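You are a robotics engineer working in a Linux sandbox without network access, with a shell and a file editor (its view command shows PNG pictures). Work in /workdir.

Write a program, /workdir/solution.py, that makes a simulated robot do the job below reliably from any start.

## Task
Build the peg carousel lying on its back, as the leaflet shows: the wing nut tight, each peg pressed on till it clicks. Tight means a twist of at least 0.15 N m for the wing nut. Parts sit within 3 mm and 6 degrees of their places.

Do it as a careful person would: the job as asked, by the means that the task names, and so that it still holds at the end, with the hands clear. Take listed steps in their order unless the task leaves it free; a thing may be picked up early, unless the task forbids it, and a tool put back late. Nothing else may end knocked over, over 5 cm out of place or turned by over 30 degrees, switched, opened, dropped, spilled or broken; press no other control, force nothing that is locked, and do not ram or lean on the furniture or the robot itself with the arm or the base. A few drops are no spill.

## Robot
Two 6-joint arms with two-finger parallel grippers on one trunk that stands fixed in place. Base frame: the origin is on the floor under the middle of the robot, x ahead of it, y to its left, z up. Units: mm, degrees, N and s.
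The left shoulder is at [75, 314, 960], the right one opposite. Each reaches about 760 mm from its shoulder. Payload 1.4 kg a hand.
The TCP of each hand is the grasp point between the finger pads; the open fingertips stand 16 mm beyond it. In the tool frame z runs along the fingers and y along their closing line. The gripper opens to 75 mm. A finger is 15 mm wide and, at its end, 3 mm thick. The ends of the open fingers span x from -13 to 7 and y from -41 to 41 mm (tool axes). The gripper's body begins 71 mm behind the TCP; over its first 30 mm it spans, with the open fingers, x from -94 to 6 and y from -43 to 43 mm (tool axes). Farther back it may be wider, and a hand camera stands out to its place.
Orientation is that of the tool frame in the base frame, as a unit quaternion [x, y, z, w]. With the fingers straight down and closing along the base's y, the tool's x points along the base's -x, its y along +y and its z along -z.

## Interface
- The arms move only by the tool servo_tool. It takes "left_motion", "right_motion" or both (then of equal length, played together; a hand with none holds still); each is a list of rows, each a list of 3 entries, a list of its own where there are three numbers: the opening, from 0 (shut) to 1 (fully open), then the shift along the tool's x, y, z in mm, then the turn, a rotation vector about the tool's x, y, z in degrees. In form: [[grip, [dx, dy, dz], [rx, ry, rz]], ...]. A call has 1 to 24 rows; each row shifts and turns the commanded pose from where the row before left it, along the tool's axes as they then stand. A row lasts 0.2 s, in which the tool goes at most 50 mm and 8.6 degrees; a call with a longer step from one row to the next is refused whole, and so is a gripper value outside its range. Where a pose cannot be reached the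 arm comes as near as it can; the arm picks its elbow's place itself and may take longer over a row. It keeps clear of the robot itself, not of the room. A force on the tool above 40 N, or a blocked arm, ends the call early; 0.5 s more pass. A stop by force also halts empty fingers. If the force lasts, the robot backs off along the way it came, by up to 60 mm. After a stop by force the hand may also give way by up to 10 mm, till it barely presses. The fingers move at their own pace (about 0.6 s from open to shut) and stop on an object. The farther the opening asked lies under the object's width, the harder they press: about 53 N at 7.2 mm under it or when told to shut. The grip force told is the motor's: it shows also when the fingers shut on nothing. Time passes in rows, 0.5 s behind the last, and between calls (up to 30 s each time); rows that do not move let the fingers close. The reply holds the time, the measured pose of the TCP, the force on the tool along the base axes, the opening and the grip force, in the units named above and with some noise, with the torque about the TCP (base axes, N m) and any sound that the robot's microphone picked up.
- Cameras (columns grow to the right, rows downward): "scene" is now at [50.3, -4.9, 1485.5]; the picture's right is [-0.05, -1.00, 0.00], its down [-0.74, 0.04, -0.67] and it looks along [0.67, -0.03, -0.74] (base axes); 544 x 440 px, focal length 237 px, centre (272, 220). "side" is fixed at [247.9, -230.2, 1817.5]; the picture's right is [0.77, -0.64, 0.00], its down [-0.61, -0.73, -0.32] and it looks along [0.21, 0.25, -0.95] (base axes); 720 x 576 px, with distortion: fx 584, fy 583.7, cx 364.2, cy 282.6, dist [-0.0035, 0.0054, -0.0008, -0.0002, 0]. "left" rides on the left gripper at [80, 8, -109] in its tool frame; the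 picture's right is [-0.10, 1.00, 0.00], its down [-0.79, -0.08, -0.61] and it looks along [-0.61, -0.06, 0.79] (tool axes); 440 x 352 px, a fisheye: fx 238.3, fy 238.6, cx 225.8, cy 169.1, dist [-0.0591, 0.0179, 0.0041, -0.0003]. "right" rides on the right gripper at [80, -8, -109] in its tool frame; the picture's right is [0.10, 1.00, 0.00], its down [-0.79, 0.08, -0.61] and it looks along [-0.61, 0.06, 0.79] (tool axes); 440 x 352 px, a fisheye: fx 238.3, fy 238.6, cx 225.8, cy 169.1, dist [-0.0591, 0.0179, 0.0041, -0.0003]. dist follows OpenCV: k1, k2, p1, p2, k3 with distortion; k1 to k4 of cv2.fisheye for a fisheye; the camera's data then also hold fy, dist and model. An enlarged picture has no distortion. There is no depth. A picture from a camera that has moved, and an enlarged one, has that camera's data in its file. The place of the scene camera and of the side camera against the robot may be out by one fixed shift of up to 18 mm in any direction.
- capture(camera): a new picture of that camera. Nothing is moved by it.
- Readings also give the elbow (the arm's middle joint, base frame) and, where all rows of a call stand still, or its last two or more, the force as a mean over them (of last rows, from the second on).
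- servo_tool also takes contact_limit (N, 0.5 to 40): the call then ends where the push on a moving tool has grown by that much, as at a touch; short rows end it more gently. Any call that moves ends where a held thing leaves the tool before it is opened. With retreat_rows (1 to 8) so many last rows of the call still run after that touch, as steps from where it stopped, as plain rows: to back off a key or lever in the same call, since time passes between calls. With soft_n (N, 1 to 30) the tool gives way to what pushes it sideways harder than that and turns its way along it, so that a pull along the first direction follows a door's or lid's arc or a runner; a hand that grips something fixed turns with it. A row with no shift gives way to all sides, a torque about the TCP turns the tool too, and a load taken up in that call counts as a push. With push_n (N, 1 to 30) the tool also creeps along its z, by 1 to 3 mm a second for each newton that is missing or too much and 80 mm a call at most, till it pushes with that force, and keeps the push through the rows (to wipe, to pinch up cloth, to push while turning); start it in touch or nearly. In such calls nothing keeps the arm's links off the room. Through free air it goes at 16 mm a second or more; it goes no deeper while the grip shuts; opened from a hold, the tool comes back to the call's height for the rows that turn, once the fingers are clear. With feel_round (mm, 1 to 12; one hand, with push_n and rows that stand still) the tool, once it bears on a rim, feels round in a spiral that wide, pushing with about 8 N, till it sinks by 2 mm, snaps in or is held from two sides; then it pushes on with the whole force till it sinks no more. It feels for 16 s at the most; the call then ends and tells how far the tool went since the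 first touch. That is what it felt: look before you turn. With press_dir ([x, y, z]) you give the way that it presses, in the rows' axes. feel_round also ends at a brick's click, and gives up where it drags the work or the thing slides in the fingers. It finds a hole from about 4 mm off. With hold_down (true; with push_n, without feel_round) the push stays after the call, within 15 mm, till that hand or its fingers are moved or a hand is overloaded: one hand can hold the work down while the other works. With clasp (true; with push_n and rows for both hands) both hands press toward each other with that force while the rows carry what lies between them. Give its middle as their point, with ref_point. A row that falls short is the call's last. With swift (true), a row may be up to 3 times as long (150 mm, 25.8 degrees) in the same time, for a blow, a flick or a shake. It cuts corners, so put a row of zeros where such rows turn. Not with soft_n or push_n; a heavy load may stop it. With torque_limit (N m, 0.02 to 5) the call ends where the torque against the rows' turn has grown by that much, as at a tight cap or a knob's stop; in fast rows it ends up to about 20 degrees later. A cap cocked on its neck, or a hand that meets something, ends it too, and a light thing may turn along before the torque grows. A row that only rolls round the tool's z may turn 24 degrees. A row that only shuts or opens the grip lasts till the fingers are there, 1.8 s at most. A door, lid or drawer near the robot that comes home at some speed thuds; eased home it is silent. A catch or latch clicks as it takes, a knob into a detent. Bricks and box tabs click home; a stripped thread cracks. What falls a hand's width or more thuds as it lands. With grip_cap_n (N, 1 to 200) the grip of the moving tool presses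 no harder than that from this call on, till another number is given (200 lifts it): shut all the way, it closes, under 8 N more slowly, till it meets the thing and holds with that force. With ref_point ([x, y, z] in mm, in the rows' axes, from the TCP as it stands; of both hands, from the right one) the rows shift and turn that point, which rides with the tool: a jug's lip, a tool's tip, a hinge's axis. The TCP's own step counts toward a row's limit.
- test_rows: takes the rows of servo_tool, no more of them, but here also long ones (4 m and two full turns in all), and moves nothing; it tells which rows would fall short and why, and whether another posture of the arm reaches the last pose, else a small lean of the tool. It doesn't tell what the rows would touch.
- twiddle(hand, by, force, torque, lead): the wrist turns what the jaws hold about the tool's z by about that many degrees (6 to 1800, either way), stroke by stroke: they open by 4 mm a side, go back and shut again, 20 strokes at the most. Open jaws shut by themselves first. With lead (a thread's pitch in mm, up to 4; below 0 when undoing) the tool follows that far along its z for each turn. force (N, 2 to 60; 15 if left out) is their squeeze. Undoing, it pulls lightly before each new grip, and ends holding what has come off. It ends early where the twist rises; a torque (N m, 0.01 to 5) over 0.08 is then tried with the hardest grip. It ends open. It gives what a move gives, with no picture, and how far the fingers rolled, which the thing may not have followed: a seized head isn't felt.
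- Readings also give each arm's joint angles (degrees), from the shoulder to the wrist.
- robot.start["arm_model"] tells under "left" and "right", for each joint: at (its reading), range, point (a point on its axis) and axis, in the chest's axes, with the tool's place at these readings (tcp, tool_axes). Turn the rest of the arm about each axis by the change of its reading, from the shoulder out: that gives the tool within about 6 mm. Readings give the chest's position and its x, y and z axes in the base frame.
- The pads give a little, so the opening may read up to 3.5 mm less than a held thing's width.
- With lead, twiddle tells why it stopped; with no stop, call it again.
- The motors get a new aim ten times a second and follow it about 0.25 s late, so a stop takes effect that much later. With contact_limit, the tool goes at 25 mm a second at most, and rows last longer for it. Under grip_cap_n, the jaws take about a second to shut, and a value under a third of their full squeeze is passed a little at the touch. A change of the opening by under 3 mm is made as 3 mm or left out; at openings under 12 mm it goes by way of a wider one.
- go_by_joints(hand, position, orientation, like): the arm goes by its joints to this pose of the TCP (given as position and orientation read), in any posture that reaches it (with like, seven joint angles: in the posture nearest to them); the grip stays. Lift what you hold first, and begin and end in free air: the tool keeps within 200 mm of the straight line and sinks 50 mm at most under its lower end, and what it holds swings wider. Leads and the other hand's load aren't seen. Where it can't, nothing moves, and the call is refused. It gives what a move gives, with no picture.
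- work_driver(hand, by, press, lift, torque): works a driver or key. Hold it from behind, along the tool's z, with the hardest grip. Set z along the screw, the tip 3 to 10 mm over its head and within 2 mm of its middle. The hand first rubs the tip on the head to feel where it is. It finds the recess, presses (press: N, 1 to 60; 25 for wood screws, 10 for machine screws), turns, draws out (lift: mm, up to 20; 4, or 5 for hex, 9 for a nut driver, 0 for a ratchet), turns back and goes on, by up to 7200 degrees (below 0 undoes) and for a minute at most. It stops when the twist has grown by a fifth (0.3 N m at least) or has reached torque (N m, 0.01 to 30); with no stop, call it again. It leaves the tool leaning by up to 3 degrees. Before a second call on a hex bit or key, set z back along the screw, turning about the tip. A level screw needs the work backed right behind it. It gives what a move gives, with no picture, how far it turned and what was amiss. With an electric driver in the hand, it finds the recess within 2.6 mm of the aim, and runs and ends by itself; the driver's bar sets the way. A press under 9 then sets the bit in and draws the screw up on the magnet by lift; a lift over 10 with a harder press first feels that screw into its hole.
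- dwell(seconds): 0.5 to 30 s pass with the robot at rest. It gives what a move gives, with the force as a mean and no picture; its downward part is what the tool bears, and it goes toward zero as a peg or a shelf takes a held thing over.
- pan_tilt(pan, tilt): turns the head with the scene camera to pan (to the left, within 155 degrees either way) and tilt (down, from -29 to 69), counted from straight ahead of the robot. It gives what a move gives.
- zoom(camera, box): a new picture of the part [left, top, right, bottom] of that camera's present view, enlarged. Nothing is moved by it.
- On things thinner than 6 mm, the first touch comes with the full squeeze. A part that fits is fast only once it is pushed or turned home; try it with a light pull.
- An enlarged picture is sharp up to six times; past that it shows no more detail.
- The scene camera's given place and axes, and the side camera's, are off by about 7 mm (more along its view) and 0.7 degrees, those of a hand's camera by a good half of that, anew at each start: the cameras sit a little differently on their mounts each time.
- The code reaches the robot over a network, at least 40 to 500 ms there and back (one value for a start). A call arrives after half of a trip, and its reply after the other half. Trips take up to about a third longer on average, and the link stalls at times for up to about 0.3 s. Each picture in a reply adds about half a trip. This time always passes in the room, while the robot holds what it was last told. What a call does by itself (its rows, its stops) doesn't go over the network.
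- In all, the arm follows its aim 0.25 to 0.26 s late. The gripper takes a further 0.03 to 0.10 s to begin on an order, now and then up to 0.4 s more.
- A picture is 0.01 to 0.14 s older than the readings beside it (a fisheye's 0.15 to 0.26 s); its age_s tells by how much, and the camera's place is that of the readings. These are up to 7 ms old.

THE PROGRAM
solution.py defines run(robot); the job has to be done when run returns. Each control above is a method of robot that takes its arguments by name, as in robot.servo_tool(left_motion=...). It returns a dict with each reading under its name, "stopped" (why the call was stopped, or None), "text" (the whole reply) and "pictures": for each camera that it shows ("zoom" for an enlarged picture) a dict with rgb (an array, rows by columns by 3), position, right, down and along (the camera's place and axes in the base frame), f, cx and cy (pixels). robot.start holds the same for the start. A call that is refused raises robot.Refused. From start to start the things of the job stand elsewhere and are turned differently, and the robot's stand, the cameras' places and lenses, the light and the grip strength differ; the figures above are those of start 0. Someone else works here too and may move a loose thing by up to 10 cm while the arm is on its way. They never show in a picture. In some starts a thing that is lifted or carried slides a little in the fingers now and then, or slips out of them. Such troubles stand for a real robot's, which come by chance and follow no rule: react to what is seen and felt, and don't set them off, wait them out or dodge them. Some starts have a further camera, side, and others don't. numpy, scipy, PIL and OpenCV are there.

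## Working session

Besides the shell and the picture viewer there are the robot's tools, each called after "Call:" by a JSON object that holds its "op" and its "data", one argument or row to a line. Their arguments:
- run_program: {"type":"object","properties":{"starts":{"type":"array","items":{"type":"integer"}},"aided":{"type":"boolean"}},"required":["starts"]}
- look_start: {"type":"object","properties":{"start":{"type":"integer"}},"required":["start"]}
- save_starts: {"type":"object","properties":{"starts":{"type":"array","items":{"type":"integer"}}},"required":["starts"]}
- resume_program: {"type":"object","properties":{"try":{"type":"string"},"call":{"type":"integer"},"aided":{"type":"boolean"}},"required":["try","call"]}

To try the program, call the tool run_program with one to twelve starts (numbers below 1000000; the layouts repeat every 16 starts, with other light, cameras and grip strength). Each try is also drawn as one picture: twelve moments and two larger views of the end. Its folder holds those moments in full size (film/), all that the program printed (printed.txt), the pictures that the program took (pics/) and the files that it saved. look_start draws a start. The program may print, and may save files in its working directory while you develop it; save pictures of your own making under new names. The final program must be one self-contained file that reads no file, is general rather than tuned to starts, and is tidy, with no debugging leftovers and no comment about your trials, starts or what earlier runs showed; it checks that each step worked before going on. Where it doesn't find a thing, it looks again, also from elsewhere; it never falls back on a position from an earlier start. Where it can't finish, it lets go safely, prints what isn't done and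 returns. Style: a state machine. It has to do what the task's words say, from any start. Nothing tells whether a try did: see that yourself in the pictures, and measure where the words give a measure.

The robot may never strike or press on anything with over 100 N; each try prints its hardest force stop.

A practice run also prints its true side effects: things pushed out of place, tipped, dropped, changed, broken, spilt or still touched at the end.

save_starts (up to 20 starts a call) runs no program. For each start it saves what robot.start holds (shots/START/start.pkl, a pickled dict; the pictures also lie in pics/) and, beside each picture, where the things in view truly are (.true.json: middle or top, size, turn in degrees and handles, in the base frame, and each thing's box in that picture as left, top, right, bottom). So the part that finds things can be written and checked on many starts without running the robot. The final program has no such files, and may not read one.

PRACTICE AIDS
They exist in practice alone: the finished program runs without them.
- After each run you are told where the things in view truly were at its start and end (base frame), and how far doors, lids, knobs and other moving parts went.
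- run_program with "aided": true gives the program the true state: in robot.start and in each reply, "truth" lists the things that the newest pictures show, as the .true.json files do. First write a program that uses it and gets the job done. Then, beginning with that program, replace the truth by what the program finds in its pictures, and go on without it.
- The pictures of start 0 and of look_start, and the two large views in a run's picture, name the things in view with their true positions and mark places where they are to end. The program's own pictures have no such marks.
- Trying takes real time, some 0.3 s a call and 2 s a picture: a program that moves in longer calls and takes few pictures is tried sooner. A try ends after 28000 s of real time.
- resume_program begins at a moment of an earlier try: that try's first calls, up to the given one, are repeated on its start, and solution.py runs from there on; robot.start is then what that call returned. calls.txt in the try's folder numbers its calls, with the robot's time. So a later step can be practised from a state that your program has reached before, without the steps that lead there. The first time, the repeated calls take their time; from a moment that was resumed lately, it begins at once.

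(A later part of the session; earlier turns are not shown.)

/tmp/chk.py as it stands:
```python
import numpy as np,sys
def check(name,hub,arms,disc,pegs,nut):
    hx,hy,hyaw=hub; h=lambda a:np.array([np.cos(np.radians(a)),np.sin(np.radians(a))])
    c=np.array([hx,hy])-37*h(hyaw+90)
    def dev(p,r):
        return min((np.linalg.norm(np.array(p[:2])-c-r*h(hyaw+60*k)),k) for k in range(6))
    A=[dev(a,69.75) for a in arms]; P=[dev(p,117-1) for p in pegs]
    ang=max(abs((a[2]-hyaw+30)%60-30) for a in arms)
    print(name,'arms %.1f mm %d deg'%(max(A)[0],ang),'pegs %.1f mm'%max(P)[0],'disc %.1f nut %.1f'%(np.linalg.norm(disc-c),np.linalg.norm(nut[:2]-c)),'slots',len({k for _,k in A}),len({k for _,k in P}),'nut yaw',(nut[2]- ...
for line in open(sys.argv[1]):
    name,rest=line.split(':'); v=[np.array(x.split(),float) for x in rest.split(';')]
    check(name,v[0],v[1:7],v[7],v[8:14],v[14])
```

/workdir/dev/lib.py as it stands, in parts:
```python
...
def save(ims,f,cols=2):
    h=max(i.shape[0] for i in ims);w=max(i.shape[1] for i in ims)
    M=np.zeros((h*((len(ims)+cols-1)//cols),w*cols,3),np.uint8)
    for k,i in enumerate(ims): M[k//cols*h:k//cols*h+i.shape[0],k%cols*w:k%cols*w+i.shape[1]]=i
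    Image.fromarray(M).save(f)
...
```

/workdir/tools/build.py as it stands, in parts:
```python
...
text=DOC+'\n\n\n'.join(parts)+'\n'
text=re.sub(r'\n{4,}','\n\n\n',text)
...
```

Call:
{"op": "run_program", "data": {
  "starts": [209,210,211,213,215,216,217,218,219,220,222,228]
}}

```text
start 209: the program ran to its end; ended at 1974 s after 1025 calls; force stops 0; side effects: none; picture: runs/079_start209/film.png
truly, at the start (base frame, mm): carousel hub middle [491.0, -51.0, 761.0], turned -141.0 degrees; carousel arm middle [372.0, 279.0, 758.0], turned -100.0 degrees; carousel arm middle [414.0, 272.0, 758.0], turned -100.0 degrees; carousel arm middle [456.0, 264.0, 758.0], turned -100.0 degrees; carousel arm middle [499.0, 257.0, 758.0], turned -100.0 degrees; carousel arm middle [541.0, 250.0, 758.0], turned -100.0 degrees; carousel arm middle [583.0, 243.0, 758.0], turned -100.0 degrees; locking disc middle [550.0, -270.0, 749.0], turned -90.0 degrees; swivel peg middle [390.0, -245.0, 781.0], turned -90.0 degrees; swivel peg middle [390.0, -320.0, 781.0], turned -90.0 degrees; swivel peg middle [390.0, -395.0, 781.0], turned -90.0 degrees; swivel peg middle [460.0, -245.0, 781.0], turned -90.0 degrees; swivel peg middle [460.0, -320.0, 781.0], turned -90.0 degrees; swivel peg middle [460.0, -395.0, 781.0], turned -90.0 degrees; wing nut middle [550.0, -375.0, 755.0], turned -90.0 degrees; arm tray middle [477.0, 261.0, 746.0], turned -100.0 degrees
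truly, at the end (base frame, mm): carousel hub middle [434.0, 8.0, 761.0], turned -35.0 degrees; carousel arm middle [349.0, -50.0, 754.0], turned -156.0 degrees; carousel arm middle [406.0, -90.0, 754.0], turned -95.0 degrees; carousel arm middle [420.0, 47.0, 754.0], turned 84.0 degrees; carousel arm middle [470.0, -61.0, 754.0], turned -35.0 degrees; carousel arm middle [476.0, 7.0, 754.0], turned 25.0 degrees; carousel arm middle [356.0, 18.0, 754.0], turned 144.0 degrees; locking disc middle [412.0, -22.0, 763.0], turned -27.0 degrees; swivel peg middle [424.0, 94.0, 795.0], turned 84.0 degrees; swivel peg middle [318.0, 46.0, 795.0], turned 145.0 degrees; swivel peg middle [508.0, -88.0, 795.0], turned -34.0 degrees; swivel peg middle [518.0, 27.0, 795.0], turned -155.0 degrees; swivel peg middle [307.0, -69.0, 795.0], turned 25.0 degrees; swivel peg middle [402.0, -137.0, 795.0], turned 85.0 degrees; wing nut middle [413.0, -22.0, 779.0], turned -49.0 degrees; peg tray middle [473.0, -320.0, 746.0], turned -90.0 degrees
fetch: the arm has been moved
The carousel is built.

start 210: the program ran to its end; ended at 1860 s after 1003 calls; force stops 0; side effects: none; picture: runs/079_start210/film.png
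truly, at the start (base frame, mm): carousel hub middle [490.0, -85.0, 761.0], turned -25.0 degrees; carousel arm middle [366.0, 189.0, 758.0], turned -82.0 degrees; carousel arm middle [409.0, 195.0, 758.0], turned -82.0 degrees; carousel arm middle [451.0, 201.0, 758.0], turned -82.0 degrees; carousel arm middle [494.0, 207.0, 758.0], turned -82.0 degrees; carousel arm middle [536.0, 213.0, 758.0], turned -82.0 degrees; carousel arm middle [579.0, 219.0, 758.0], turned -82.0 degrees; locking disc middle [553.0, -370.0, 749.0], turned -91.0 degrees; swivel peg middle [394.0, -340.0, 781.0], turned -91.0 degrees; swivel peg middle [392.0, -415.0, 781.0], turned -91.0 degrees; swivel peg middle [390.0, -490.0, 781.0], turned -91.0 degrees; swivel peg middle [464.0, -342.0, 781.0], turned -91.0 degrees; swivel peg middle [462.0, -417.0, 781.0], turned -91.0 degrees; swivel peg middle [460.0, -492.0, 781.0], turned -91.0 degrees; wing nut middle [550.0, -474.0, 755.0], turned -91.0 degrees; peg tray middle [477.0, -418.0, 746.0], turned -91.0 degrees
truly, at the end (base frame, mm): carousel hub middle [387.0, -85.0, 761.0], turned 38.0 degrees; carousel arm middle [420.0, -183.0, 754.0], turned -81.0 degrees; carousel arm middle [346.0, -89.0, 754.0], turned 159.0 degrees; carousel arm middle [400.0, -46.0, 754.0], turned 98.0 degrees; carousel arm middle [464.0, -71.0, 754.0], turned 38.0 degrees; carousel arm middle [474.0, -139.0, 754.0], turned -21.0 degrees; carousel arm middle [356.0, -157.0, 754.0], turned -141.0 degrees; locking disc middle [410.0, -114.0, 763.0], turned 178.0 degrees; swivel peg middle [394.0, 1.0, 795.0], turned -82.0 degrees; swivel peg middle [518.0, -156.0, 795.0], turned -21.0 degrees; swivel peg middle [501.0, -43.0, 795.0], turned 38.0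 degrees; swivel peg middle [427.0, -229.0, 795.0], turned 100.0 degrees; swivel peg middle [319.0, -186.0, 795.0], turned 39.0 degrees; swivel peg middle [302.0, -71.0, 795.0], turned -20.0 degrees; wing nut middle [410.0, -114.0, 779.0], turned -118.0 degrees; peg tray middle [476.0, -417.0, 746.0], turned -92.0 degrees
The carousel is built.

start 211: the program ran to its end; ended at 1703 s after 1004 calls; force stops 0; side effects: none; picture: runs/079_start211/film.png
truly, at the start (base frame, mm): carousel hub middle [525.0, 49.0, 761.0], turned 180.0 degrees; carousel arm middle [417.0, 357.0, 758.0], turned -88.0 degrees; carousel arm middle [460.0, 358.0, 758.0], turned -88.0 degrees; carousel arm middle [503.0, 360.0, 758.0], turned -88.0 degrees; carousel arm middle [546.0, 362.0, 758.0], turned -88.0 degrees; carousel arm middle [589.0, 363.0, 758.0], turned -88.0 degrees; carousel arm middle [632.0, 365.0, 758.0], turned -88.0 degrees; locking disc middle [587.0, -211.0, 749.0], turned -89.0 degrees; swivel peg middle [427.0, -189.0, 781.0], turned -89.0 degrees; swivel peg middle [428.0, -264.0, 781.0], turned -89.0 degrees; swivel peg middle [430.0, -339.0, 781.0], turned -89.0 degrees; swivel peg middle [497.0, -188.0, 781.0], turned -89.0 degrees; swivel peg middle [498.0, -263.0, 781.0], turned -89.0 degrees; swivel peg middle [500.0, -338.0, 781.0], turned -89.0 degrees; wing nut middle [589.0, -316.0, 755.0], turned -89.0 degrees; peg tray middle [513.0, -262.0, 746.0], turned -89.0 degrees
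truly, at the end (base frame, mm): carousel hub middle [403.0, -4.0, 761.0], turned 125.0 degrees; carousel arm middle [461.0, 81.0, 754.0], turned 66.0 degrees; carousel arm middle [392.0, 74.0, 754.0], turned 126.0 degrees; carousel arm middle [405.0, -46.0, 754.0], turned -114.0 degrees; carousel arm middle [363.0, 10.0, 754.0], turned -175.0 degrees; carousel arm middle [501.0, 24.0, 754.0], turned 6.0 degrees; carousel arm middle [473.0, -39.0, 754.0], turned -54.0 degrees; locking disc middle [433.0, 17.0, 763.0], turned 112.0 degrees; swivel peg middle [386.0, -88.0, 795.0], turned 67.0 degrees; swivel peg middle [480.0, 123.0, 795.0], turned 67.0 degrees; swivel peg middle [365.0, 112.0, 795.0], turned 126.0 degrees; swivel peg middle [548.0, 29.0, 795.0], turned 6.0 degrees; swivel peg middle [317.0, 6.0, 795.0], turned -174.0 degrees; swivel peg middle [500.0, -77.0, 795.0], turned -54.0 degrees; wing nut middle [433.0, 17.0, 779.0], turned -37.0 degrees; arm tray middle [525.0, 361.0, 746.0], turned -88.0 degrees
fetch: the arm has been moved
The carousel is built.

start 213: the program ran to its end; ended at 1762 s after 1109 calls; force stops 0; side effects: none; picture: runs/079_start213/film.png
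truly, at the start (base frame, mm): carousel hub middle [524.0, -21.0, 761.0], turned -149.0 degrees; carousel arm middle [418.0, 246.0, 758.0], turned -87.0 degrees; carousel arm middle [460.0, 248.0, 758.0], turned -87.0 degrees; carousel arm middle [503.0, 250.0, 758.0], turned -87.0 degrees; carousel arm middle [546.0, 252.0, 758.0], turned -87.0 degrees; carousel arm middle [589.0, 254.0, 758.0], turned -87.0 degrees; carousel arm middle [632.0, 256.0, 758.0], turned -87.0 degrees; locking disc middle [620.0, -278.0, 749.0], turned -97.0 degrees; swivel peg middle [465.0, -233.0, 781.0], turned -97.0 degrees; swivel peg middle [455.0, -307.0, 781.0], turned -97.0 degrees; swivel peg middle [446.0, -381.0, 781.0], turned -97.0 degrees; swivel peg middle [534.0, -242.0, 781.0], turned -97.0 degrees; swivel peg middle [525.0, -316.0, 781.0], turned -97.0 degrees; swivel peg middle [515.0, -390.0, 781.0], turned -97.0 degrees; wing nut middle [607.0, -382.0, 755.0], turned -97.0 degrees; peg tray middle [540.0, -318.0, 746.0], turned -97.0 degrees
truly, at the end (base frame, mm): carousel hub middle [500.0, -12.0, 761.0], turned -57.0 degrees; carousel arm middle [400.0, -36.0, 754.0], turned -177.0 degrees; carousel arm middle [501.0, 30.0, 754.0], turned 63.0 degrees; carousel arm middle [539.0, -29.0, 754.0], turned 3.0 degrees; carousel arm middle [507.0, -91.0, 754.0], turned -58.0 degrees; carousel arm middle [438.0, -94.0, 754.0], turned -117.0 degrees; carousel arm middle [431.0, 25.0, 754.0], turned 124.0 degrees; locking disc middle [469.0, -32.0, 763.0], turned -31.0 degrees; swivel peg middle [522.0, 72.0, 795.0], turned -116.0 degrees; swivel peg middle [417.0, -135.0, 795.0], turned 63.0 degrees; swivel peg middle [405.0, 64.0, 795.0], turned 124.0 degrees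; swivel peg middle [586.0, -27.0, 795.0], turned 3.0 degrees; swivel peg middle [354.0, -38.0, 795.0], turned 3.0 degrees; swivel peg middle [532.0, -130.0, 795.0], turned -56.0 degrees; wing nut middle [470.0, -32.0, 779.0], turned -60.0 degrees; peg tray middle [538.0, -318.0, 746.0], turned -97.0 degrees
The carousel is built.

start 215: the program ran to its end; ended at 2508 s after 1363 calls; force stops 0; side effects: none; picture: runs/079_start215/film.png
truly, at the start (base frame, mm): carousel hub middle [427.0, -163.0, 761.0], turned 138.0 degrees; carousel arm middle [271.0, 167.0, 758.0], turned -97.0 degrees; carousel arm middle [314.0, 162.0, 758.0], turned -97.0 degrees; carousel arm middle [357.0, 157.0, 758.0], turned -97.0 degrees; carousel arm middle [400.0, 152.0, 758.0], turned -97.0 degrees; carousel arm middle [442.0, 146.0, 758.0], turned -97.0 degrees; carousel arm middle [485.0, 141.0, 758.0], turned -97.0 degrees; locking disc middle [450.0, -370.0, 749.0], turned -90.0 degrees; swivel peg middle [290.0, -345.0, 781.0], turned -90.0 degrees; swivel peg middle [290.0, -420.0, 781.0], turned -90.0 degrees; swivel peg middle [290.0, -495.0, 781.0], turned -90.0 degrees; swivel peg middle [360.0, -345.0, 781.0], turned -90.0 degrees; swivel peg middle [360.0, -420.0, 781.0], turned -90.0 degrees; swivel peg middle [360.0, -495.0, 781.0], turned -90.0 degrees; wing nut middle [450.0, -475.0, 755.0], turned -90.0 degrees; arm tray middle [378.0, 154.0, 746.0], turned -97.0 degrees
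truly, at the end (base frame, mm): carousel hub middle [353.0, -91.0, 761.0], turned 2.0 degrees; carousel arm middle [321.0, -188.0, 754.0], turned -119.0 degrees; carousel arm middle [387.0, -67.0, 754.0], turned 61.0 degrees; carousel arm middle [318.0, -68.0, 754.0], turned 122.0 degrees; carousel arm middle [423.0, -125.0, 754.0], turned 1.0 degrees; carousel arm middle [390.0, -186.0, 754.0], turned -58.0 degrees; carousel arm middle [285.0, -129.0, 754.0], turned -178.0 degrees; locking disc middle [354.0, -127.0, 763.0], turned 44.0 degrees; swivel peg middle [409.0, -25.0, 795.0], turned -118.0 degrees; swivel peg middle [415.0, -226.0, 795.0], turned -57.0 degrees; swivel peg middle [293.0, -28.0, 795.0], turned 121.0 degrees; swivel peg middle [470.0, -124.0, 795.0], turned -178.0 degrees; swivel peg middle [298.0, -228.0, 795.0], turned 61.0 degrees; swivel peg middle [238.0, -130.0, 795.0], turned 3.0 degrees; wing nut middle [354.0, -127.0, 779.0], turned -155.0 degrees; peg tray middle [374.0, -420.0, 746.0], turned -90.0 degrees
The carousel is built.

start 216: the program ran to its end; ended at 1806 s after 1047 calls; force stops 0; side effects: none; picture: runs/079_start216/film.png
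truly, at the start (base frame, mm): carousel hub middle [422.0, 72.0, 761.0], turned 85.0 degrees; carousel arm middle [318.0, 397.0, 758.0], turned -98.0 degrees; carousel arm middle [361.0, 391.0, 758.0], turned -98.0 degrees; carousel arm middle [403.0, 385.0, 758.0], turned -98.0 degrees; carousel arm middle [446.0, 378.0, 758.0], turned -98.0 degrees; carousel arm middle [488.0, 372.0, 758.0], turned -98.0 degrees; carousel arm middle [531.0, 366.0, 758.0], turned -98.0 degrees; locking disc middle [493.0, -170.0, 749.0], turned -93.0 degrees; swivel peg middle [335.0, -138.0, 781.0], turned -93.0 degrees; swivel peg middle [331.0, -213.0, 781.0], turned -93.0 degrees; swivel peg middle [328.0, -288.0, 781.0], turned -93.0 degrees; swivel peg middle [405.0, -141.0, 781.0], turned -93.0 degrees; swivel peg middle [401.0, -216.0, 781.0], turned -93.0 degrees; swivel peg middle [398.0, -291.0, 781.0], turned -93.0 degrees; wing nut middle [489.0, -275.0, 755.0], turned -93.0 degrees; peg tray middle [416.0, -217.0, 746.0], turned -93.0 degrees
truly, at the end (base frame, mm): carousel hub middle [330.0, 43.0, 761.0], turned 143.0 degrees; carousel arm middle [408.0, 31.0, 754.0], turned -36.0 degrees; carousel arm middle [360.0, 141.0, 754.0], turned 83.0 degrees; carousel arm middle [296.0, 114.0, 754.0], turned 143.0 degrees; carousel arm middle [287.0, 46.0, 754.0], turned -157.0 degrees; carousel arm middle [343.0, 4.0, 754.0], turned -97.0 degrees; carousel arm middle [416.0, 99.0, 754.0], turned 23.0 degrees; locking disc middle [352.0, 72.0, 763.0], turned 141.0 degrees; swivel peg middle [459.0, 118.0, 795.0], turned 23.0 degrees; swivel peg middle [244.0, 28.0, 795.0], turned -157.0 degrees; swivel peg middle [337.0, -42.0, 795.0], turned -97.0 degrees; swivel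 peg middle [366.0, 187.0, 795.0], turned -97.0 degrees; swivel peg middle [259.0, 143.0, 795.0], turned 142.0 degrees; swivel peg middle [445.0, 4.0, 795.0], turned 144.0 degrees; wing nut middle [352.0, 73.0, 779.0], turned -17.0 degrees; arm tray middle [424.0, 382.0, 746.0], turned -98.0 degrees
locate: a part is not where it was seen before
The carousel is built.

start 217: the program ran to its end; ended at 1729 s after 1166 calls; force stops 0; side effects: none; picture: runs/079_start217/film.png
truly, at the start (base frame, mm): carousel hub middle [543.0, -87.0, 761.0], turned 22.0 degrees; carousel arm middle [424.0, 153.0, 758.0], turned -75.0 degrees; carousel arm middle [465.0, 165.0, 758.0], turned -75.0 degrees; carousel arm middle [507.0, 176.0, 758.0], turned -75.0 degrees; carousel arm middle [558.0, 179.0, 758.0], turned -79.0 degrees; carousel arm middle [590.0, 199.0, 758.0], turned -75.0 degrees; carousel arm middle [631.0, 211.0, 758.0], turned -75.0 degrees; locking disc middle [586.0, -301.0, 749.0], turned -86.0 degrees; swivel peg middle [424.0, -288.0, 781.0], turned -86.0 degrees; swivel peg middle [430.0, -363.0, 781.0], turned -86.0 degrees; swivel peg middle [436.0, -438.0, 781.0], turned -86.0 degrees; swivel peg middle [494.0, -283.0, 781.0], turned -86.0 degrees; swivel peg middle [500.0, -357.0, 781.0], turned -86.0 degrees; swivel peg middle [506.0, -432.0, 781.0], turned -86.0 degrees; wing nut middle [594.0, -405.0, 755.0], turned -86.0 degrees; peg tray middle [515.0, -356.0, 746.0], turned -86.0 degrees
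truly, at the end (base frame, mm): carousel hub middle [490.0, -68.0, 761.0], turned -60.0 degrees; carousel arm middle [389.0, -86.0, 754.0], turned 180.0 degrees; carousel arm middle [493.0, -27.0, 754.0], turned 59.0 degrees; carousel arm middle [528.0, -87.0, 754.0], turned 0.0 degrees; carousel arm middle [493.0, -147.0, 754.0], turned -60.0 degrees; carousel arm middle [422.0, -146.0, 754.0], turned -121.0 degrees; carousel arm middle [424.0, -27.0, 754.0], turned 120.0 degrees; locking disc middle [458.0, -87.0, 763.0], turned -78.0 degrees; swivel peg middle [517.0, 13.0, 795.0], turned -121.0 degrees; swivel peg middle [399.0, -186.0, 795.0], turned -120.0 degrees; swivel peg middle [516.0, -187.0, 795.0], turned -58.0 degrees; swivel peg middle [342.0, -86.0, 795.0], turned -180.0 degrees; swivel peg middle [574.0, -87.0, 795.0], turned 0.0 degrees; swivel peg middle [401.0, 14.0, 795.0], turned 120.0 degrees; wing nut middle [458.0, -87.0, 779.0], turned 137.0 degrees; peg tray middle [513.0, -356.0, 746.0], turned -86.0 degrees
align: the arm will not line up
The carousel is built.

start 218: the program ran to its end; ended at 1801 s after 1104 calls; force stops 0; side effects: none; picture: runs/079_start218/film.png
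truly, at the start (base frame, mm): carousel hub middle [497.0, 2.0, 761.0], turned -159.0 degrees; carousel arm middle [314.0, 346.0, 758.0], turned -92.0 degrees; carousel arm middle [357.0, 345.0, 758.0], turned -92.0 degrees; carousel arm middle [400.0, 343.0, 758.0], turned -92.0 degrees; carousel arm middle [443.0, 341.0, 758.0], turned -92.0 degrees; carousel arm middle [486.0, 340.0, 758.0], turned -92.0 degrees; carousel arm middle [529.0, 338.0, 758.0], turned -92.0 degrees; locking disc middle [507.0, -220.0, 749.0], turned -93.0 degrees; swivel peg middle [349.0, -186.0, 781.0], turned -93.0 degrees; swivel peg middle [345.0, -261.0, 781.0], turned -93.0 degrees; swivel peg middle [341.0, -336.0, 781.0], turned -93.0 degrees; swivel peg middle [419.0, -190.0, 781.0], turned -93.0 degrees; swivel peg middle [415.0, -265.0, 781.0], turned -93.0 degrees; swivel peg middle [410.0, -340.0, 781.0], turned -93.0 degrees; wing nut middle [501.0, -325.0, 755.0], turned -93.0 degrees; peg tray middle [430.0, -266.0, 746.0], turned -93.0 degrees
truly, at the end (base frame, mm): carousel hub middle [319.0, 33.0, 761.0], turned 108.0 degrees; carousel arm middle [422.0, 31.0, 754.0], turned -11.0 degrees; carousel arm middle [400.0, 96.0, 754.0], turned 48.0 degrees; carousel arm middle [286.0, 59.0, 754.0], turned 167.0 degrees; carousel arm middle [307.0, -7.0, 754.0], turned -133.0 degrees; carousel arm middle [333.0, 110.0, 754.0], turned 107.0 degrees; carousel arm middle [375.0, -21.0, 754.0], turned -72.0 degrees; locking disc middle [354.0, 44.0, 763.0], turned 120.0 degrees; swivel peg middle [275.0, -41.0, 795.0], turned -132.0 degrees; swivel peg middle [431.0, 131.0, 795.0], turned -132.0 degrees; swivel peg middle [467.0, 22.0, 795.0], turned -10.0 degrees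; swivel peg middle [390.0, -66.0, 795.0], turned 108.0 degrees; swivel peg middle [241.0, 69.0, 795.0], turned 167.0 degrees; swivel peg middle [319.0, 155.0, 795.0], turned -72.0 degrees; wing nut middle [354.0, 44.0, 779.0], turned 128.0 degrees; arm tray middle [422.0, 342.0, 746.0], turned -92.0 degrees
The carousel is built.

start 219: the program ran to its end; ended at 2327 s after 1228 calls; force stops 0; side effects: none; picture: runs/079_start219/film.png
truly, at the start (base frame, mm): carousel hub middle [499.0, -86.0, 761.0], turned 128.0 degrees; carousel arm middle [417.0, 227.0, 758.0], turned -96.0 degrees; carousel arm middle [460.0, 222.0, 758.0], turned -96.0 degrees; carousel arm middle [492.0, 205.0, 758.0], turned 82.0 degrees; carousel arm middle [546.0, 213.0, 758.0], turned -96.0 degrees; carousel arm middle [588.0, 208.0, 758.0], turned -96.0 degrees; carousel arm middle [631.0, 204.0, 758.0], turned -96.0 degrees; locking disc middle [592.0, -306.0, 749.0], turned -90.0 degrees; swivel peg middle [432.0, -282.0, 781.0], turned -90.0 degrees; swivel peg middle [432.0, -357.0, 781.0], turned -90.0 degrees; swivel peg middle [433.0, -432.0, 781.0], turned -90.0 degrees; swivel peg middle [502.0, -281.0, 781.0], turned -90.0 degrees; swivel peg middle [502.0, -356.0, 781.0], turned -90.0 degrees; swivel peg middle [503.0, -431.0, 781.0], turned -90.0 degrees; wing nut middle [593.0, -411.0, 755.0], turned -90.0 degrees; peg tray middle [517.0, -356.0, 746.0], turned -90.0 degrees
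truly, at the end (base frame, mm): carousel hub middle [489.0, -40.0, 761.0], turned -40.0 degrees; carousel arm middle [400.0, -92.0, 754.0], turned -160.0 degrees; carousel arm middle [530.0, -46.0, 754.0], turned 19.0 degrees; carousel arm middle [518.0, -113.0, 754.0], turned -40.0 degrees; carousel arm middle [478.0, -1.0, 754.0], turned 79.0 degrees; carousel arm middle [453.0, -136.0, 754.0], turned -101.0 degrees; carousel arm middle [412.0, -24.0, 754.0], turned 140.0 degrees; locking disc middle [466.0, -69.0, 763.0], turned -78.0 degrees; swivel peg middle [356.0, -107.0, 795.0], turned 21.0 degrees; swivel peg middle [574.0, -30.0, 795.0], turned 20.0 degrees; swivel peg middle [487.0, 46.0, 795.0], turned -101.0 degrees; swivel peg middle [377.0, 6.0, 795.0], turned 140.0 degrees; swivel peg middle [444.0, -182.0, 795.0], turned -99.0 degrees; swivel peg middle [554.0, -143.0, 795.0], turned -39.0 degrees; wing nut middle [465.0, -68.0, 779.0], turned 159.0 degrees; peg tray middle [515.0, -356.0, 746.0], turned -90.0 degrees
shift_hub: a part is not where it was seen before
release: the arm is not to be seen on its seat
The carousel is built.

start 220: the program ran to its end; ended at 1770 s after 1018 calls; force stops 0; side effects: none; picture: runs/079_start220/film.png
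truly, at the start (base frame, mm): carousel hub middle [529.0, -46.0, 761.0], turned -88.0 degrees; carousel arm middle [412.0, 195.0, 758.0], turned -58.0 degrees; carousel arm middle [448.0, 217.0, 758.0], turned -58.0 degrees; carousel arm middle [485.0, 240.0, 758.0], turned -58.0 degrees; carousel arm middle [522.0, 262.0, 758.0], turned -58.0 degrees; carousel arm middle [558.0, 285.0, 758.0], turned -58.0 degrees; carousel arm middle [595.0, 307.0, 758.0], turned -58.0 degrees; locking disc middle [573.0, -270.0, 749.0], turned -96.0 degrees; swivel peg middle [417.0, -228.0, 781.0], turned -96.0 degrees; swivel peg middle [409.0, -303.0, 781.0], turned -96.0 degrees; swivel peg middle [401.0, -377.0, 781.0], turned -96.0 degrees; swivel peg middle [486.0, -235.0, 781.0], turned -96.0 degrees; swivel peg middle [478.0, -310.0, 781.0], turned -96.0 degrees; swivel peg middle [471.0, -385.0, 781.0], turned -96.0 degrees; wing nut middle [562.0, -374.0, 755.0], turned -96.0 degrees; peg tray middle [493.0, -312.0, 746.0], turned -96.0 degrees
truly, at the end (base frame, mm): carousel hub middle [427.0, 0.0, 761.0], turned -8.0 degrees; carousel arm middle [379.0, -91.0, 754.0], turned -128.0 degrees; carousel arm middle [396.0, 28.0, 754.0], turned 112.0 degrees; carousel arm middle [464.0, 19.0, 754.0], turned 52.0 degrees; carousel arm middle [491.0, -46.0, 754.0], turned -8.0 degrees; carousel arm middle [448.0, -100.0, 754.0], turned -68.0 degrees; carousel arm middle [354.0, -26.0, 754.0], turned 172.0 degrees; locking disc middle [422.0, -36.0, 763.0], turned 84.0 degrees; swivel peg middle [379.0, 71.0, 795.0], turned -69.0 degrees; swivel peg middle [351.0, -127.0, 795.0], turned -128.0 degrees; swivel peg middle [493.0, 56.0, 795.0], turned 53.0 degrees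; swivel peg middle [466.0, -144.0, 795.0], turned 113.0 degrees; swivel peg middle [537.0, -52.0, 795.0], turned 173.0 degrees; swivel peg middle [308.0, -20.0, 795.0], turned 171.0 degrees; wing nut middle [422.0, -36.0, 779.0], turned -167.0 degrees; peg tray middle [491.0, -312.0, 746.0], turned -96.0 degrees
The carousel is built.

start 222: the program ran to its end; ended at 2159 s after 1091 calls; force stops 0; side effects: none; picture: runs/079_start222/film.png
truly, at the start (base frame, mm): carousel hub middle [542.0, -75.0, 761.0], turned 14.0 degrees; carousel arm middle [422.0, 216.0, 758.0], turned -92.0 degrees; carousel arm middle [465.0, 215.0, 758.0], turned -92.0 degrees; carousel arm middle [508.0, 214.0, 758.0], turned -92.0 degrees; carousel arm middle [551.0, 212.0, 758.0], turned -92.0 degrees; carousel arm middle [594.0, 211.0, 758.0], turned -92.0 degrees; carousel arm middle [637.0, 210.0, 758.0], turned -92.0 degrees; locking disc middle [569.0, -306.0, 749.0], turned -81.0 degrees; swivel peg middle [407.0, -305.0, 781.0], turned -81.0 degrees; swivel peg middle [419.0, -379.0, 781.0], turned -81.0 degrees; swivel peg middle [430.0, -453.0, 781.0], turned -81.0 degrees; swivel peg middle [476.0, -295.0, 781.0], turned -81.0 degrees; swivel peg middle [488.0, -369.0, 781.0], turned -81.0 degrees; swivel peg middle [499.0, -443.0, 781.0], turned -81.0 degrees; wing nut middle [585.0, -409.0, 755.0], turned -81.0 degrees; peg tray middle [503.0, -366.0, 746.0], turned -81.0 degrees
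truly, at the end (base frame, mm): carousel hub middle [483.0, -49.0, 761.0], turned -42.0 degrees; carousel arm middle [392.0, -98.0, 754.0], turned -162.0 degrees; carousel arm middle [472.0, -8.0, 754.0], turned 79.0 degrees; carousel arm middle [524.0, -55.0, 754.0], turned 18.0 degrees; carousel arm middle [510.0, -122.0, 754.0], turned -42.0 degrees; carousel arm middle [445.0, -144.0, 754.0], turned -101.0 degrees; carousel arm middle [406.0, -31.0, 754.0], turned 139.0 degrees; locking disc middle [458.0, -75.0, 763.0], turned 67.0 degrees; swivel peg middle [371.0, 0.0, 795.0], turned 139.0 degrees; swivel peg middle [436.0, -190.0, 795.0], turned -101.0 degrees; swivel peg middle [545.0, -153.0, 795.0], turned -41.0 degrees; swivel peg middle [348.0, -112.0, 795.0], turned 20.0 degrees; swivel peg middle [569.0, -40.0, 795.0], turned 18.0 degrees; swivel peg middle [481.0, 38.0, 795.0], turned -101.0 degrees; wing nut middle [458.0, -76.0, 779.0], turned 159.0 degrees; peg tray middle [501.0, -366.0, 746.0], turned -81.0 degrees
The carousel is built.

start 228: the program ran to its end; ended at 2458 s after 1437 calls; force stops 0; side effects: none; picture: runs/079_start228/film.png
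truly, at the start (base frame, mm): carousel hub middle [621.0, -77.0, 761.0], turned -98.0 degrees; carousel arm middle [417.0, 230.0, 758.0], turned -90.0 degrees; carousel arm middle [460.0, 230.0, 758.0], turned -90.0 degrees; carousel arm middle [503.0, 230.0, 758.0], turned -90.0 degrees; carousel arm middle [546.0, 230.0, 758.0], turned -90.0 degrees; carousel arm middle [589.0, 230.0, 758.0], turned -90.0 degrees; carousel arm middle [632.0, 230.0, 758.0], turned -90.0 degrees; locking disc middle [600.0, -320.0, 749.0], turned -90.0 degrees; swivel peg middle [440.0, -295.0, 781.0], turned -90.0 degrees; swivel peg middle [440.0, -370.0, 781.0], turned -90.0 degrees; swivel peg middle [440.0, -445.0, 781.0], turned -90.0 degrees; swivel peg middle [510.0, -295.0, 781.0], turned -90.0 degrees; swivel peg middle [510.0, -370.0, 781.0], turned -90.0 degrees; swivel peg middle [510.0, -445.0, 781.0], turned -90.0 degrees; wing nut middle [600.0, -425.0, 755.0], turned -90.0 degrees; peg tray middle [525.0, -370.0, 746.0], turned -90.0 degrees
truly, at the end (base frame, mm): carousel hub middle [462.0, -39.0, 761.0], turned -25.0 degrees; carousel arm middle [452.0, -142.0, 754.0], turned -86.0 degrees; carousel arm middle [510.0, -102.0, 754.0], turned -25.0 degrees; carousel arm middle [440.0, -4.0, 754.0], turned 96.0 degrees; carousel arm middle [503.0, -33.0, 754.0], turned 36.0 degrees; carousel arm middle [390.0, -113.0, 754.0], turned -144.0 degrees; carousel arm middle [383.0, -45.0, 754.0], turned 157.0 degrees; locking disc middle [447.0, -72.0, 763.0], turned -70.0 degrees; swivel peg middle [541.0, -6.0, 795.0], turned -144.0 degrees; swivel peg middle [340.0, -27.0, 795.0], turned 157.0 degrees; swivel peg middle [456.0, -189.0, 795.0], turned 96.0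 degrees; swivel peg middle [435.0, 42.0, 795.0], turned 95.0 degrees; swivel peg middle [353.0, -141.0, 795.0], turned -143.0 degrees; swivel peg middle [552.0, -122.0, 795.0], turned -25.0 degrees; wing nut middle [447.0, -73.0, 779.0], turned 176.0 degrees; peg tray middle [523.0, -369.0, 746.0], turned -90.0 degrees
shift_hub: a part is not where it was seen before
align: the arm will not line up
The carousel is built.
```

```bash
cd /workdir && cmp solution.py final_078.py && echo same && cat > /tmp/e079.txt <<'E'
209:434 8 -35;349 -50 -156;406 -90 -95;420 47 84;470 -61 -35;476 7 25;356 18 144;412 -22;424 94;318 46;508 -88;518 27;307 -69;402 -137;413 -22 -49
210:387 -85 38;420 -183 -81;346 -89 159;400 -46 98;464 -71 38;474 -139 -21;356 -157 -141;410 -114;394 1;518 -156;501 -43;427 -229;319 -186;302 -71;410 -114 -118
211:403 -4 125;461 81 66;392 74 126;405 -46 -114;363 10 -175;501 24 6;473 -39 -54;433 17;386 -88;480 123;365 112;548 29;317 6;500 -77;433 17 -37
213:500 -12 -57;400 -36 -177;501 30 63;539 -29 3;507 -91 -58;438 -94 -117;431 25 124;469 -32;522 72;417 -135;405 64;586 -27;354 -38;532 -130;470 -32 -60
215:353 -91 2;321 -188 -119;387 -67 61;318 -68 122;423 -125 1;390 -186 -58;285 -129 -178;354 -127;409 -25;415 -226;293 -28;470 -124;298 -228;238 -130;354 -127 -155
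216:330 43 143;408 31 -36;360 141 83;296 114 143;287 46 -157;343 4 -97;416 99 23;352 72;459 118;244 28;337 -42;366 187;259 143;445 4;352 73 -17
217:490 -68 -60;389 -86 180;493 -27 59;528 -87 0;493 -147 -60;422 -146 -121;424 -27 120;458 -87;517 13;399 -186;516 -187;342 -86;574 -87;401 14;458 -87 137
218:319 33 108;422 31 -11;400 96 48;286 59 167;307 -7 -133;333 110 107;375 -21 -72;354 44;275 -41;431 131;467 22;390 -66;241 69;319 155;354 44 128
219:489 -40 -40;400 -92 -160;530 -46 19;518 -113 -40;478 -1 79;453 -136 -101;412 -24 140;466 -69;356 -107;574 -30;487 46;377 6;444 -182;554 -143;465 -68 159
220:427 0 -8;379 -91 -128;396 28 112;464 19 52;491 -46 -8;448 -100 -68;354 -26 172;422 -36;379 71;351 -127;493 56;466 -144;537 -52;308 -20;422 -36 -167
222:483 -49 -42;392 -98 -162;472 -8 79;524 -55 18;510 -122 -42;445 -144 -101;406 -31 139;458 -75;371 0;436 -190;545 -153;348 -112;569 -40;481 38;458 -76 159
228:462 -39 -25;452 -142 -86;510 -102 -25;440 -4 96;503 -33 36;390 -113 -144;383 -45 157;447 -72;541 -6;340 -27;456 -189;435 42;353 -141;552 -122;447 -73 176
205:393 48 -75;340 105 104;291 57 164;406 87 45;308 -11 -135;424 20 -15;375 -28 -75;357 39;275 -44;440 120;469 8;246 69;387 -74;328 151;357 39 126
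198:498 -115 -97;398 -137 -158;525 -85 22;516 -153 -37;453 -179 -97;406 -69 143;470 -42 84;461 -110;354 -155;447 -226;475 5;568 -67;369 -41;554 -181;461 -110 106
180:466 -36 -25;456 -139 -85;445 -1 95;507 -29 36;514 -99 -24;394 -110 -146;387 -41 155;450 -70;355 -136;545 -2;441 46;345 -21;460 -186;556 -117;450 -70 180
E
python /tmp/chk.py /tmp/e079.txt; python - <<'E'
from PIL import Image,ImageDraw
import glob
ims=[]
for d in sorted(glob.glob('/workdir/runs/079_*')):
    fs=sorted(glob.glob(d+'/pics/*_zoom.png'),key=lambda f:int(f.split('/')[-1].split('_')[0]))
    im=Image.open(fs[-1]).convert('RGB').resize((380,380)); ImageDraw.Draw(im).text((4,4),d[-3:],fill=(255,0,0)); ims.append(im)
M=Image.new('RGB',(380*4,380*3))
for k,i in enumerate(ims): M.paste(i,(k%4*380,k//4*380))
M.save('/workdir/v/a.png')
E
```

```text
same
209 arms 1.9 mm 1 deg pegs 2.4 mm disc 0.8 nut 0.4 slots 6 6 nut yaw 166.0
210 arms 1.4 mm 1 deg pegs 1.7 mm disc 0.3 nut 0.3 slots 6 6 nut yaw 24.0
211 arms 1.9 mm 1 deg pegs 2.4 mm disc 0.4 nut 0.4 slots 6 6 nut yaw 18.0
213 arms 1.3 mm 1 deg pegs 1.5 mm disc 0.2 nut 1.0 slots 6 6 nut yaw 177.0
215 arms 1.7 mm 1 deg pegs 3.0 mm disc 1.0 nut 1.0 slots 6 6 nut yaw 23.0
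216 arms 1.3 mm 1 deg pegs 1.7 mm disc 0.6 nut 0.5 slots 6 6 nut yaw 20.0
217 arms 1.4 mm 1 deg pegs 1.4 mm disc 0.5 nut 0.5 slots 6 6 nut yaw 17.0
218 arms 1.2 mm 1 deg pegs 1.8 mm disc 0.5 nut 0.5 slots 6 6 nut yaw 20.0
219 arms 1.7 mm 1 deg pegs 1.6 mm disc 1.0 nut 0.4 slots 6 6 nut yaw 19.0
220 arms 1.5 mm 0 deg pegs 1.3 mm disc 0.7 nut 0.7 slots 6 6 nut yaw 21.0
222 arms 1.5 mm 1 deg pegs 1.9 mm disc 1.5 nut 0.6 slots 6 6 nut yaw 21.0
228 arms 1.9 mm 2 deg pegs 3.7 mm disc 0.8 nut 0.8 slots 6 6 nut yaw 21.0
205 arms 1.2 mm 1 deg pegs 1.0 mm disc 0.6 nut 0.6 slots 6 6 nut yaw 21.0
198 arms 1.8 mm 1 deg pegs 1.8 mm disc 0.6 nut 0.6 slots 6 6 nut yaw 23.0
180 arms 1.2 mm 1 deg pegs 1.6 mm disc 0.6 nut 0.6 slots 6 6 nut yaw 25.0
```

View /workdir/v/a.png

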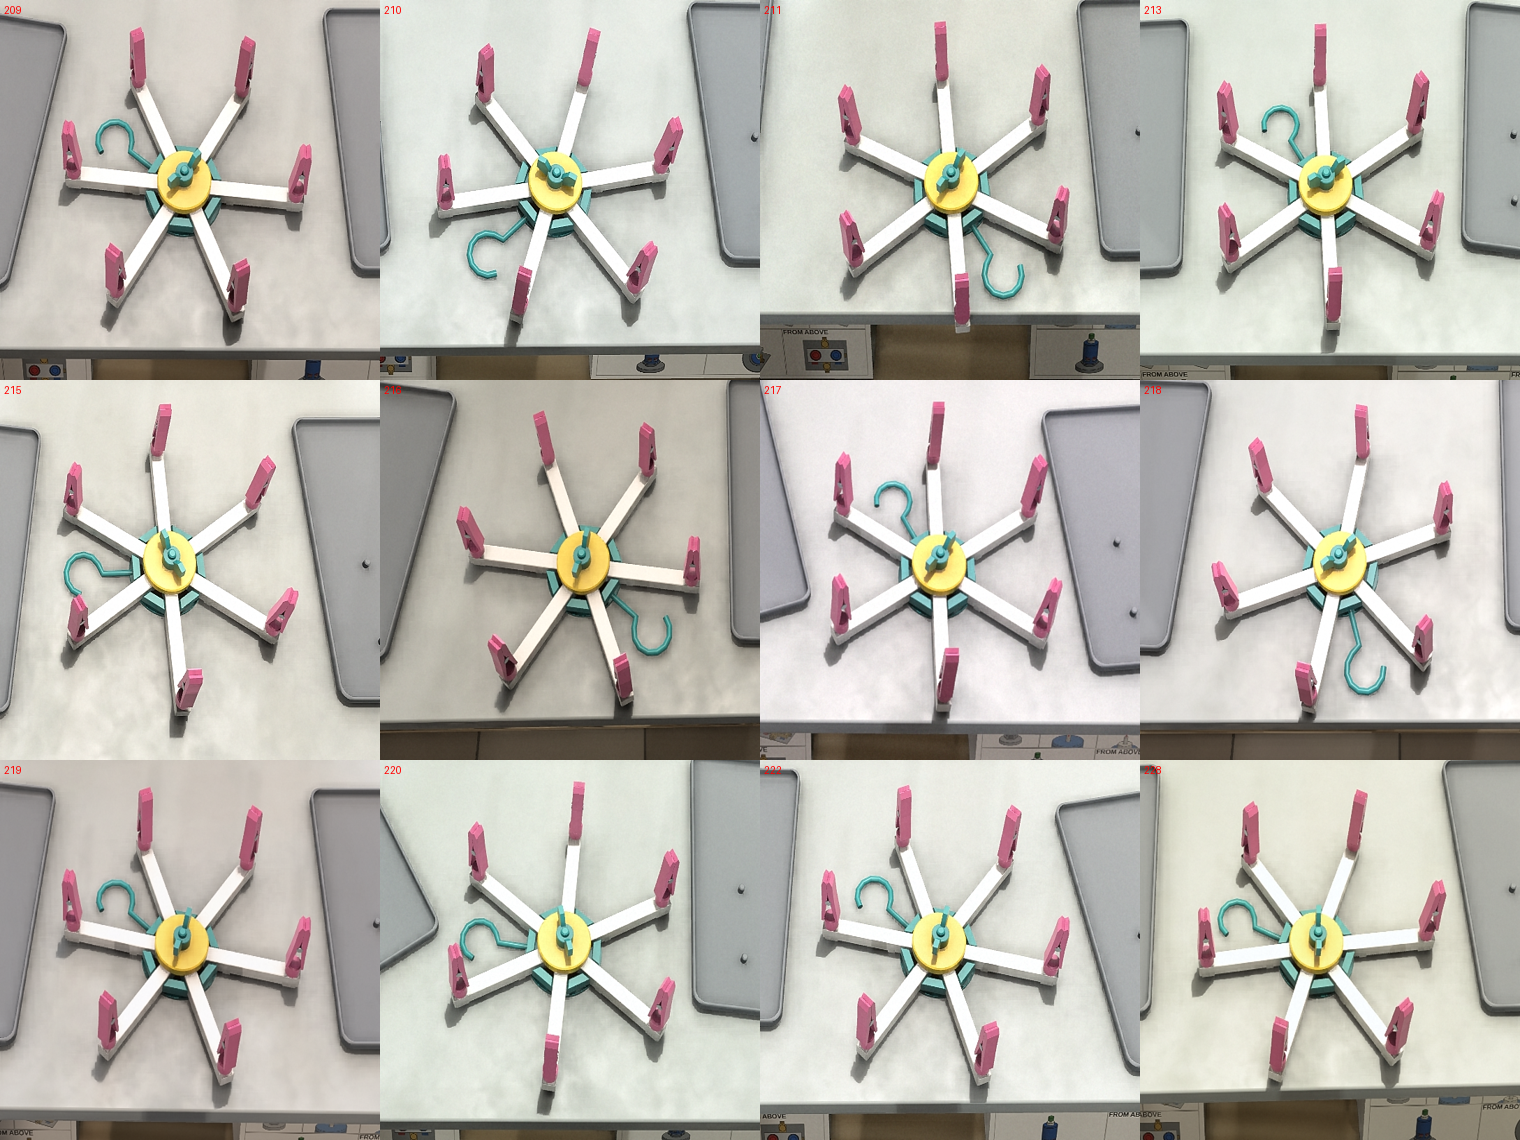

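```bash
cd /workdir && ls -t /tmp/*.txt | head -20; for d in runs/0[4-6]*; do [ -f $d/log.txt ] || continue; l=$(grep SWING $d/log.txt | tail -1); s=${d##*start}; case "$l" in *z7*) echo "$(basename $d) L$((s%16)) ${l#*|}";; esac; done | sort -k2,2V | cut -c1-90
```

```text
/tmp/e079.txt
/tmp/o2.txt
/tmp/o1.txt
/tmp/e052.txt
/tmp/m_nut.txt
/tmp/e_nut.txt
/tmp/m_arm.txt
/tmp/e_arm.txt
/tmp/m_disc.txt
/tmp/m_hub.txt
050_start160 L0    1   1   3   3   2   1 | nut 141 z768
051_start160 L0    0   1  -0   0   1   1 | nut 139 z768
050_start145 L1   -0  -0  -0  -0   0  -1 | nut -67 z768
051_start161 L1    0   1   0  -0   0   0 | nut -70 z768
050_start146 L2   -0  -0  -1  -1  -1  -1 | nut 141 z768
051_start162 L2   -0   1   0  -0   1   1 | nut 142 z768
050_start147 L3    1  -2   0   0  -1   0 | nut 141 z768
051_start147 L3    1   0  -1   1   1   1 | nut 144 z768
050_start148 L4   -1   1  -0   1   0  -0 | nut 144 z768
060_start148 L4    0   0   0  -0   1   0 | nut 142 z768
060_start180 L4   -0   0  -0  -0   0   1 | nut 140 z768
064_start196 L4   -0  -1  -1  -1   0  -0 | nut 140 z768
047_start133 L5    2   2   0  -3  -2   0 | nut -68 z768
048_start133 L5    0   0  -0   1   1   0 | nut -67 z768
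049_start133 L5   -1  -1   0  -1   0   0 | nut -73 z768
050_start149 L5    0   0   0  -1   0   0 | nut 137 z768
050_start150 L6    1  -1  -1  -1  -1   0 | nut 136 z768
060_start150 L6   -0  -1   0  -0  -1  -1 | nut 140 z768
064_start198 L6   -0   0  -0   1   0   1 | nut 140 z768
050_start151 L7   -0  -0   3  -0   1  -0 | nut 137 z768
051_start151 L7    0  -0   1   1   1   0 | nut 139 z768
050_start152 L8   -1   0  -0   2   0  -1 | nut 136 z768
051_start152 L8    1  -0  -0  -0   1   0 | nut 141 z768
050_start153 L9    0   0   1   1   0   0 | nut 140 z768
060_start153 L9   -0   0   0  -0   0   1 | nut 136 z768
064_start185 L9   -1   0   1  -0   0   1 | nut 135 z768
047_start138 L10    2   3   3   1   0   0 | nut -66 z768
050_start154 L10    2   1   0  -0   0   0 | nut -69 z768
051_start154 L10    1  -0   1   1   1   1 | nut -71 z768
064_start186 L10   -1   0   0  -0   0  -1 | nut -68 z768
064_start187 L11    1  -1  -1  -0   0   1 | nut 141 z768
051_start156 L12    1   0  -0   1   1   1 | nut 138 z768
050_start157 L13    0   1   2  -0   0   2 | nut 142 z768
051_start157 L13    1   0   0   1   1   2 | nut 143 z768
051_start158 L14    0   0   0   0   0   1 | nut 137 z768
064_start190 L14   -1  -1  -0  -0  -1   1 | nut 139 z768
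051_start159 L15   -1   1   1   1   0  -1 | nut 146 z768
```

```bash
cd /workdir && for r in 051_start161 064_start186 051_start154 051_start160 064_start185; do echo == $r; grep "twists\|SWING.*z7[67]" runs/$r/log.txt | sed 's/SWING.*| nut/nut/; s/force.*//' | cut -c1-70 | uniq -f1 | head -24 | tr '\n' ';' | cut -c1-1100; echo; done
```

```text
== 051_start161
[347] nut -30 z776;[351] nut -29 z775;[369] twists [ 6.  8. 11. 12. 11. 10.] ;[372] nut 150 z775;[390] twists [ 5. 11. 10. 11. 12.  7.] ;[393] nut -29 z774;[407] twists [ 6.  9. 12. 10.  8. 11.] ;[410] nut 150 z774;[425] twists [ 2.  8.  7.  9.  9. 11.] ;[428] nut -30 z773;[441] twists [6. 5. 9. 7. 7. 7.] ;[444] nut 150 z772;[459] twists [ 8.  5.  7.  7. 11.  9.] ;[462] nut -30 z772;[477] twists [10.  6.  9.  9. 12. 11.] ;[480] nut 150 z771;[494] twists [ 4.  9.  9.  7. 12.  8.] ;[497] nut -30 z770;[512] twists [ 7.  4.  8.  6. 11.  7.] ;[515] nut 150 z770;[529] twists [ 7. 10. 10. 11. 10.  4.] ;[532] nut -29 z769;[547] twists [ 7. 10.  7.  6. 13.  9.] ;[550] nut 151 z769;

== 064_start186
[329] nut -30 z775;[350] twists [10.  7.  4.  5.  6.  6.] ;[353] nut 158 z775;[367] twists [2. 5. 9. 6. 8. 7.] ;[370] nut -22 z774;[384] twists [ 5.  7.  6.  5. 11.  7.] ;[387] nut 158 z774;[401] twists [5. 7. 7. 7. 8. 6.] ;[404] nut -22 z773;[418] twists [ 2.  9. 10.  6.  6.  8.] ;[421] nut 158 z772;[435] twists [ 3.  9.  7. 10.  6.  6.] ;[438] nut -22 z772;[453] twists [4. 5. 8. 9. 7. 7.] ;[456] nut 158 z771;[470] twists [ 6.  8.  9.  7.  6. 10.] ;[473] nut -22 z770;[489] twists [7. 8. 8. 9. 5. 8.] ;[492] nut 158 z770;[508] twists [10.  8.  5.  7.  9.  4.] ;[511] nut -23 z769;[525] twists [ 5. 11.  7.  7.  5.  1.] ;[528] nut 158 z769;[542] twists [ 6.  6.  7.  8. 10. 14.] ;

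== 051_start154
[331] nut -29 z776;[335] nut -29 z775;[352] twists [10.  7.  9.  7.  8.  5.] ;[355] nut 158 z775;[369] twists [10.  8.  8. 11.  9.  7.] ;[372] nut -22 z774;[388] twists [3. 7. 8. 9. 7. 6.] ;[391] nut 158 z774;[403] twists [6. 9. 7. 5. 7. 6.] ;[406] nut -22 z773;[421] twists [ 7.  9. 11.  4.  7.  9.] ;[424] nut 158 z772;[437] twists [9. 5. 4. 7. 8. 8.] ;[440] nut -22 z772;[455] twists [ 5.  9. 10.  8.  4.  3.] ;[458] nut 158 z771;[472] twists [6. 3. 6. 8. 6. 6.] ;[475] nut -20 z770;[490] twists [9. 8. 7. 5. 5. 9.] ;[493] nut 159 z770;[508] twists [6. 5. 6. 9. 8. 3.] ;[511] nut -21 z769;[525] twists [6. 6. 9. 7. 5. 5.] ;[528] nut 159 z769;

== 051_start160
[368] nut 179 z775;[395] twists [10. 11.  7.  3.  2.] ;[398] nut 57 z775;[411] twists [2. 7. 9. 8. 7. 3.] ;[414] nut -122 z774;[429] twists [9. 8. 7. 8. 3. 1.] ;[432] nut 59 z774;[445] twists [11. 11.  8.  6.  3.  5.] ;[448] nut -122 z773;[460] twists [ 5. 11.  9. 10.  6.  4.] ;[463] nut 59 z773;[476] twists [5. 7. 8. 3. 6. 4.] ;[479] nut -121 z772;[492] twists [ 4. 14.  8.  2.  5.  3.] ;[495] nut 61 z771;[509] twists [10. 10.  5.  5.  4.  1.] ;[512] nut -121 z771;[524] twists [ 1. 11. 14.  7.  2.  2.] ;[527] nut 60 z770;[540] twists [ 2. 15.  9.  5.  3.  4.] ;[543] nut -120 z769;[559] twists [10. 14.  7. 13.  4.  5.] ;[562] nut 61 z769;[575] twists [5. 9. 7. 7. 3. 3.] ;

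== 064_start185
[433] nut 179 z776;[437] nut 179 z775;[448] twists [10.  4.  5.] ;[451] nut 129 z775;[465] twists [9. 8. 9. 6. 4. 4.] ;[468] nut -51 z775;[481] twists [ 4. 11. 11.  5.  4.  6.] ;[484] nut 129 z774;[499] twists [11.  6.  8. 11.  4.  2.] ;[502] nut -51 z773;[516] twists [ 4.  9. 10.  4.  5.  3.] ;[519] nut 129 z773;[531] twists [3. 7. 8. 8. 1. 1.] ;[534] nut -50 z772;[548] twists [ 9.  6. 10.  6.  4.  6.] ;[551] nut 129 z772;[566] twists [9. 7. 9. 2. 4. 2.] ;[569] nut -51 z771;[582] twists [6. 8. 5. 1. 6. 5.] ;[585] nut 131 z770;[599] twists [10.  7. 11.  3.  4.  3.] ;[602] nut -50 z770;[615] twists [ 3.  9. 10.  7.  3.  4.] ;[618] nut 130 z769;
```

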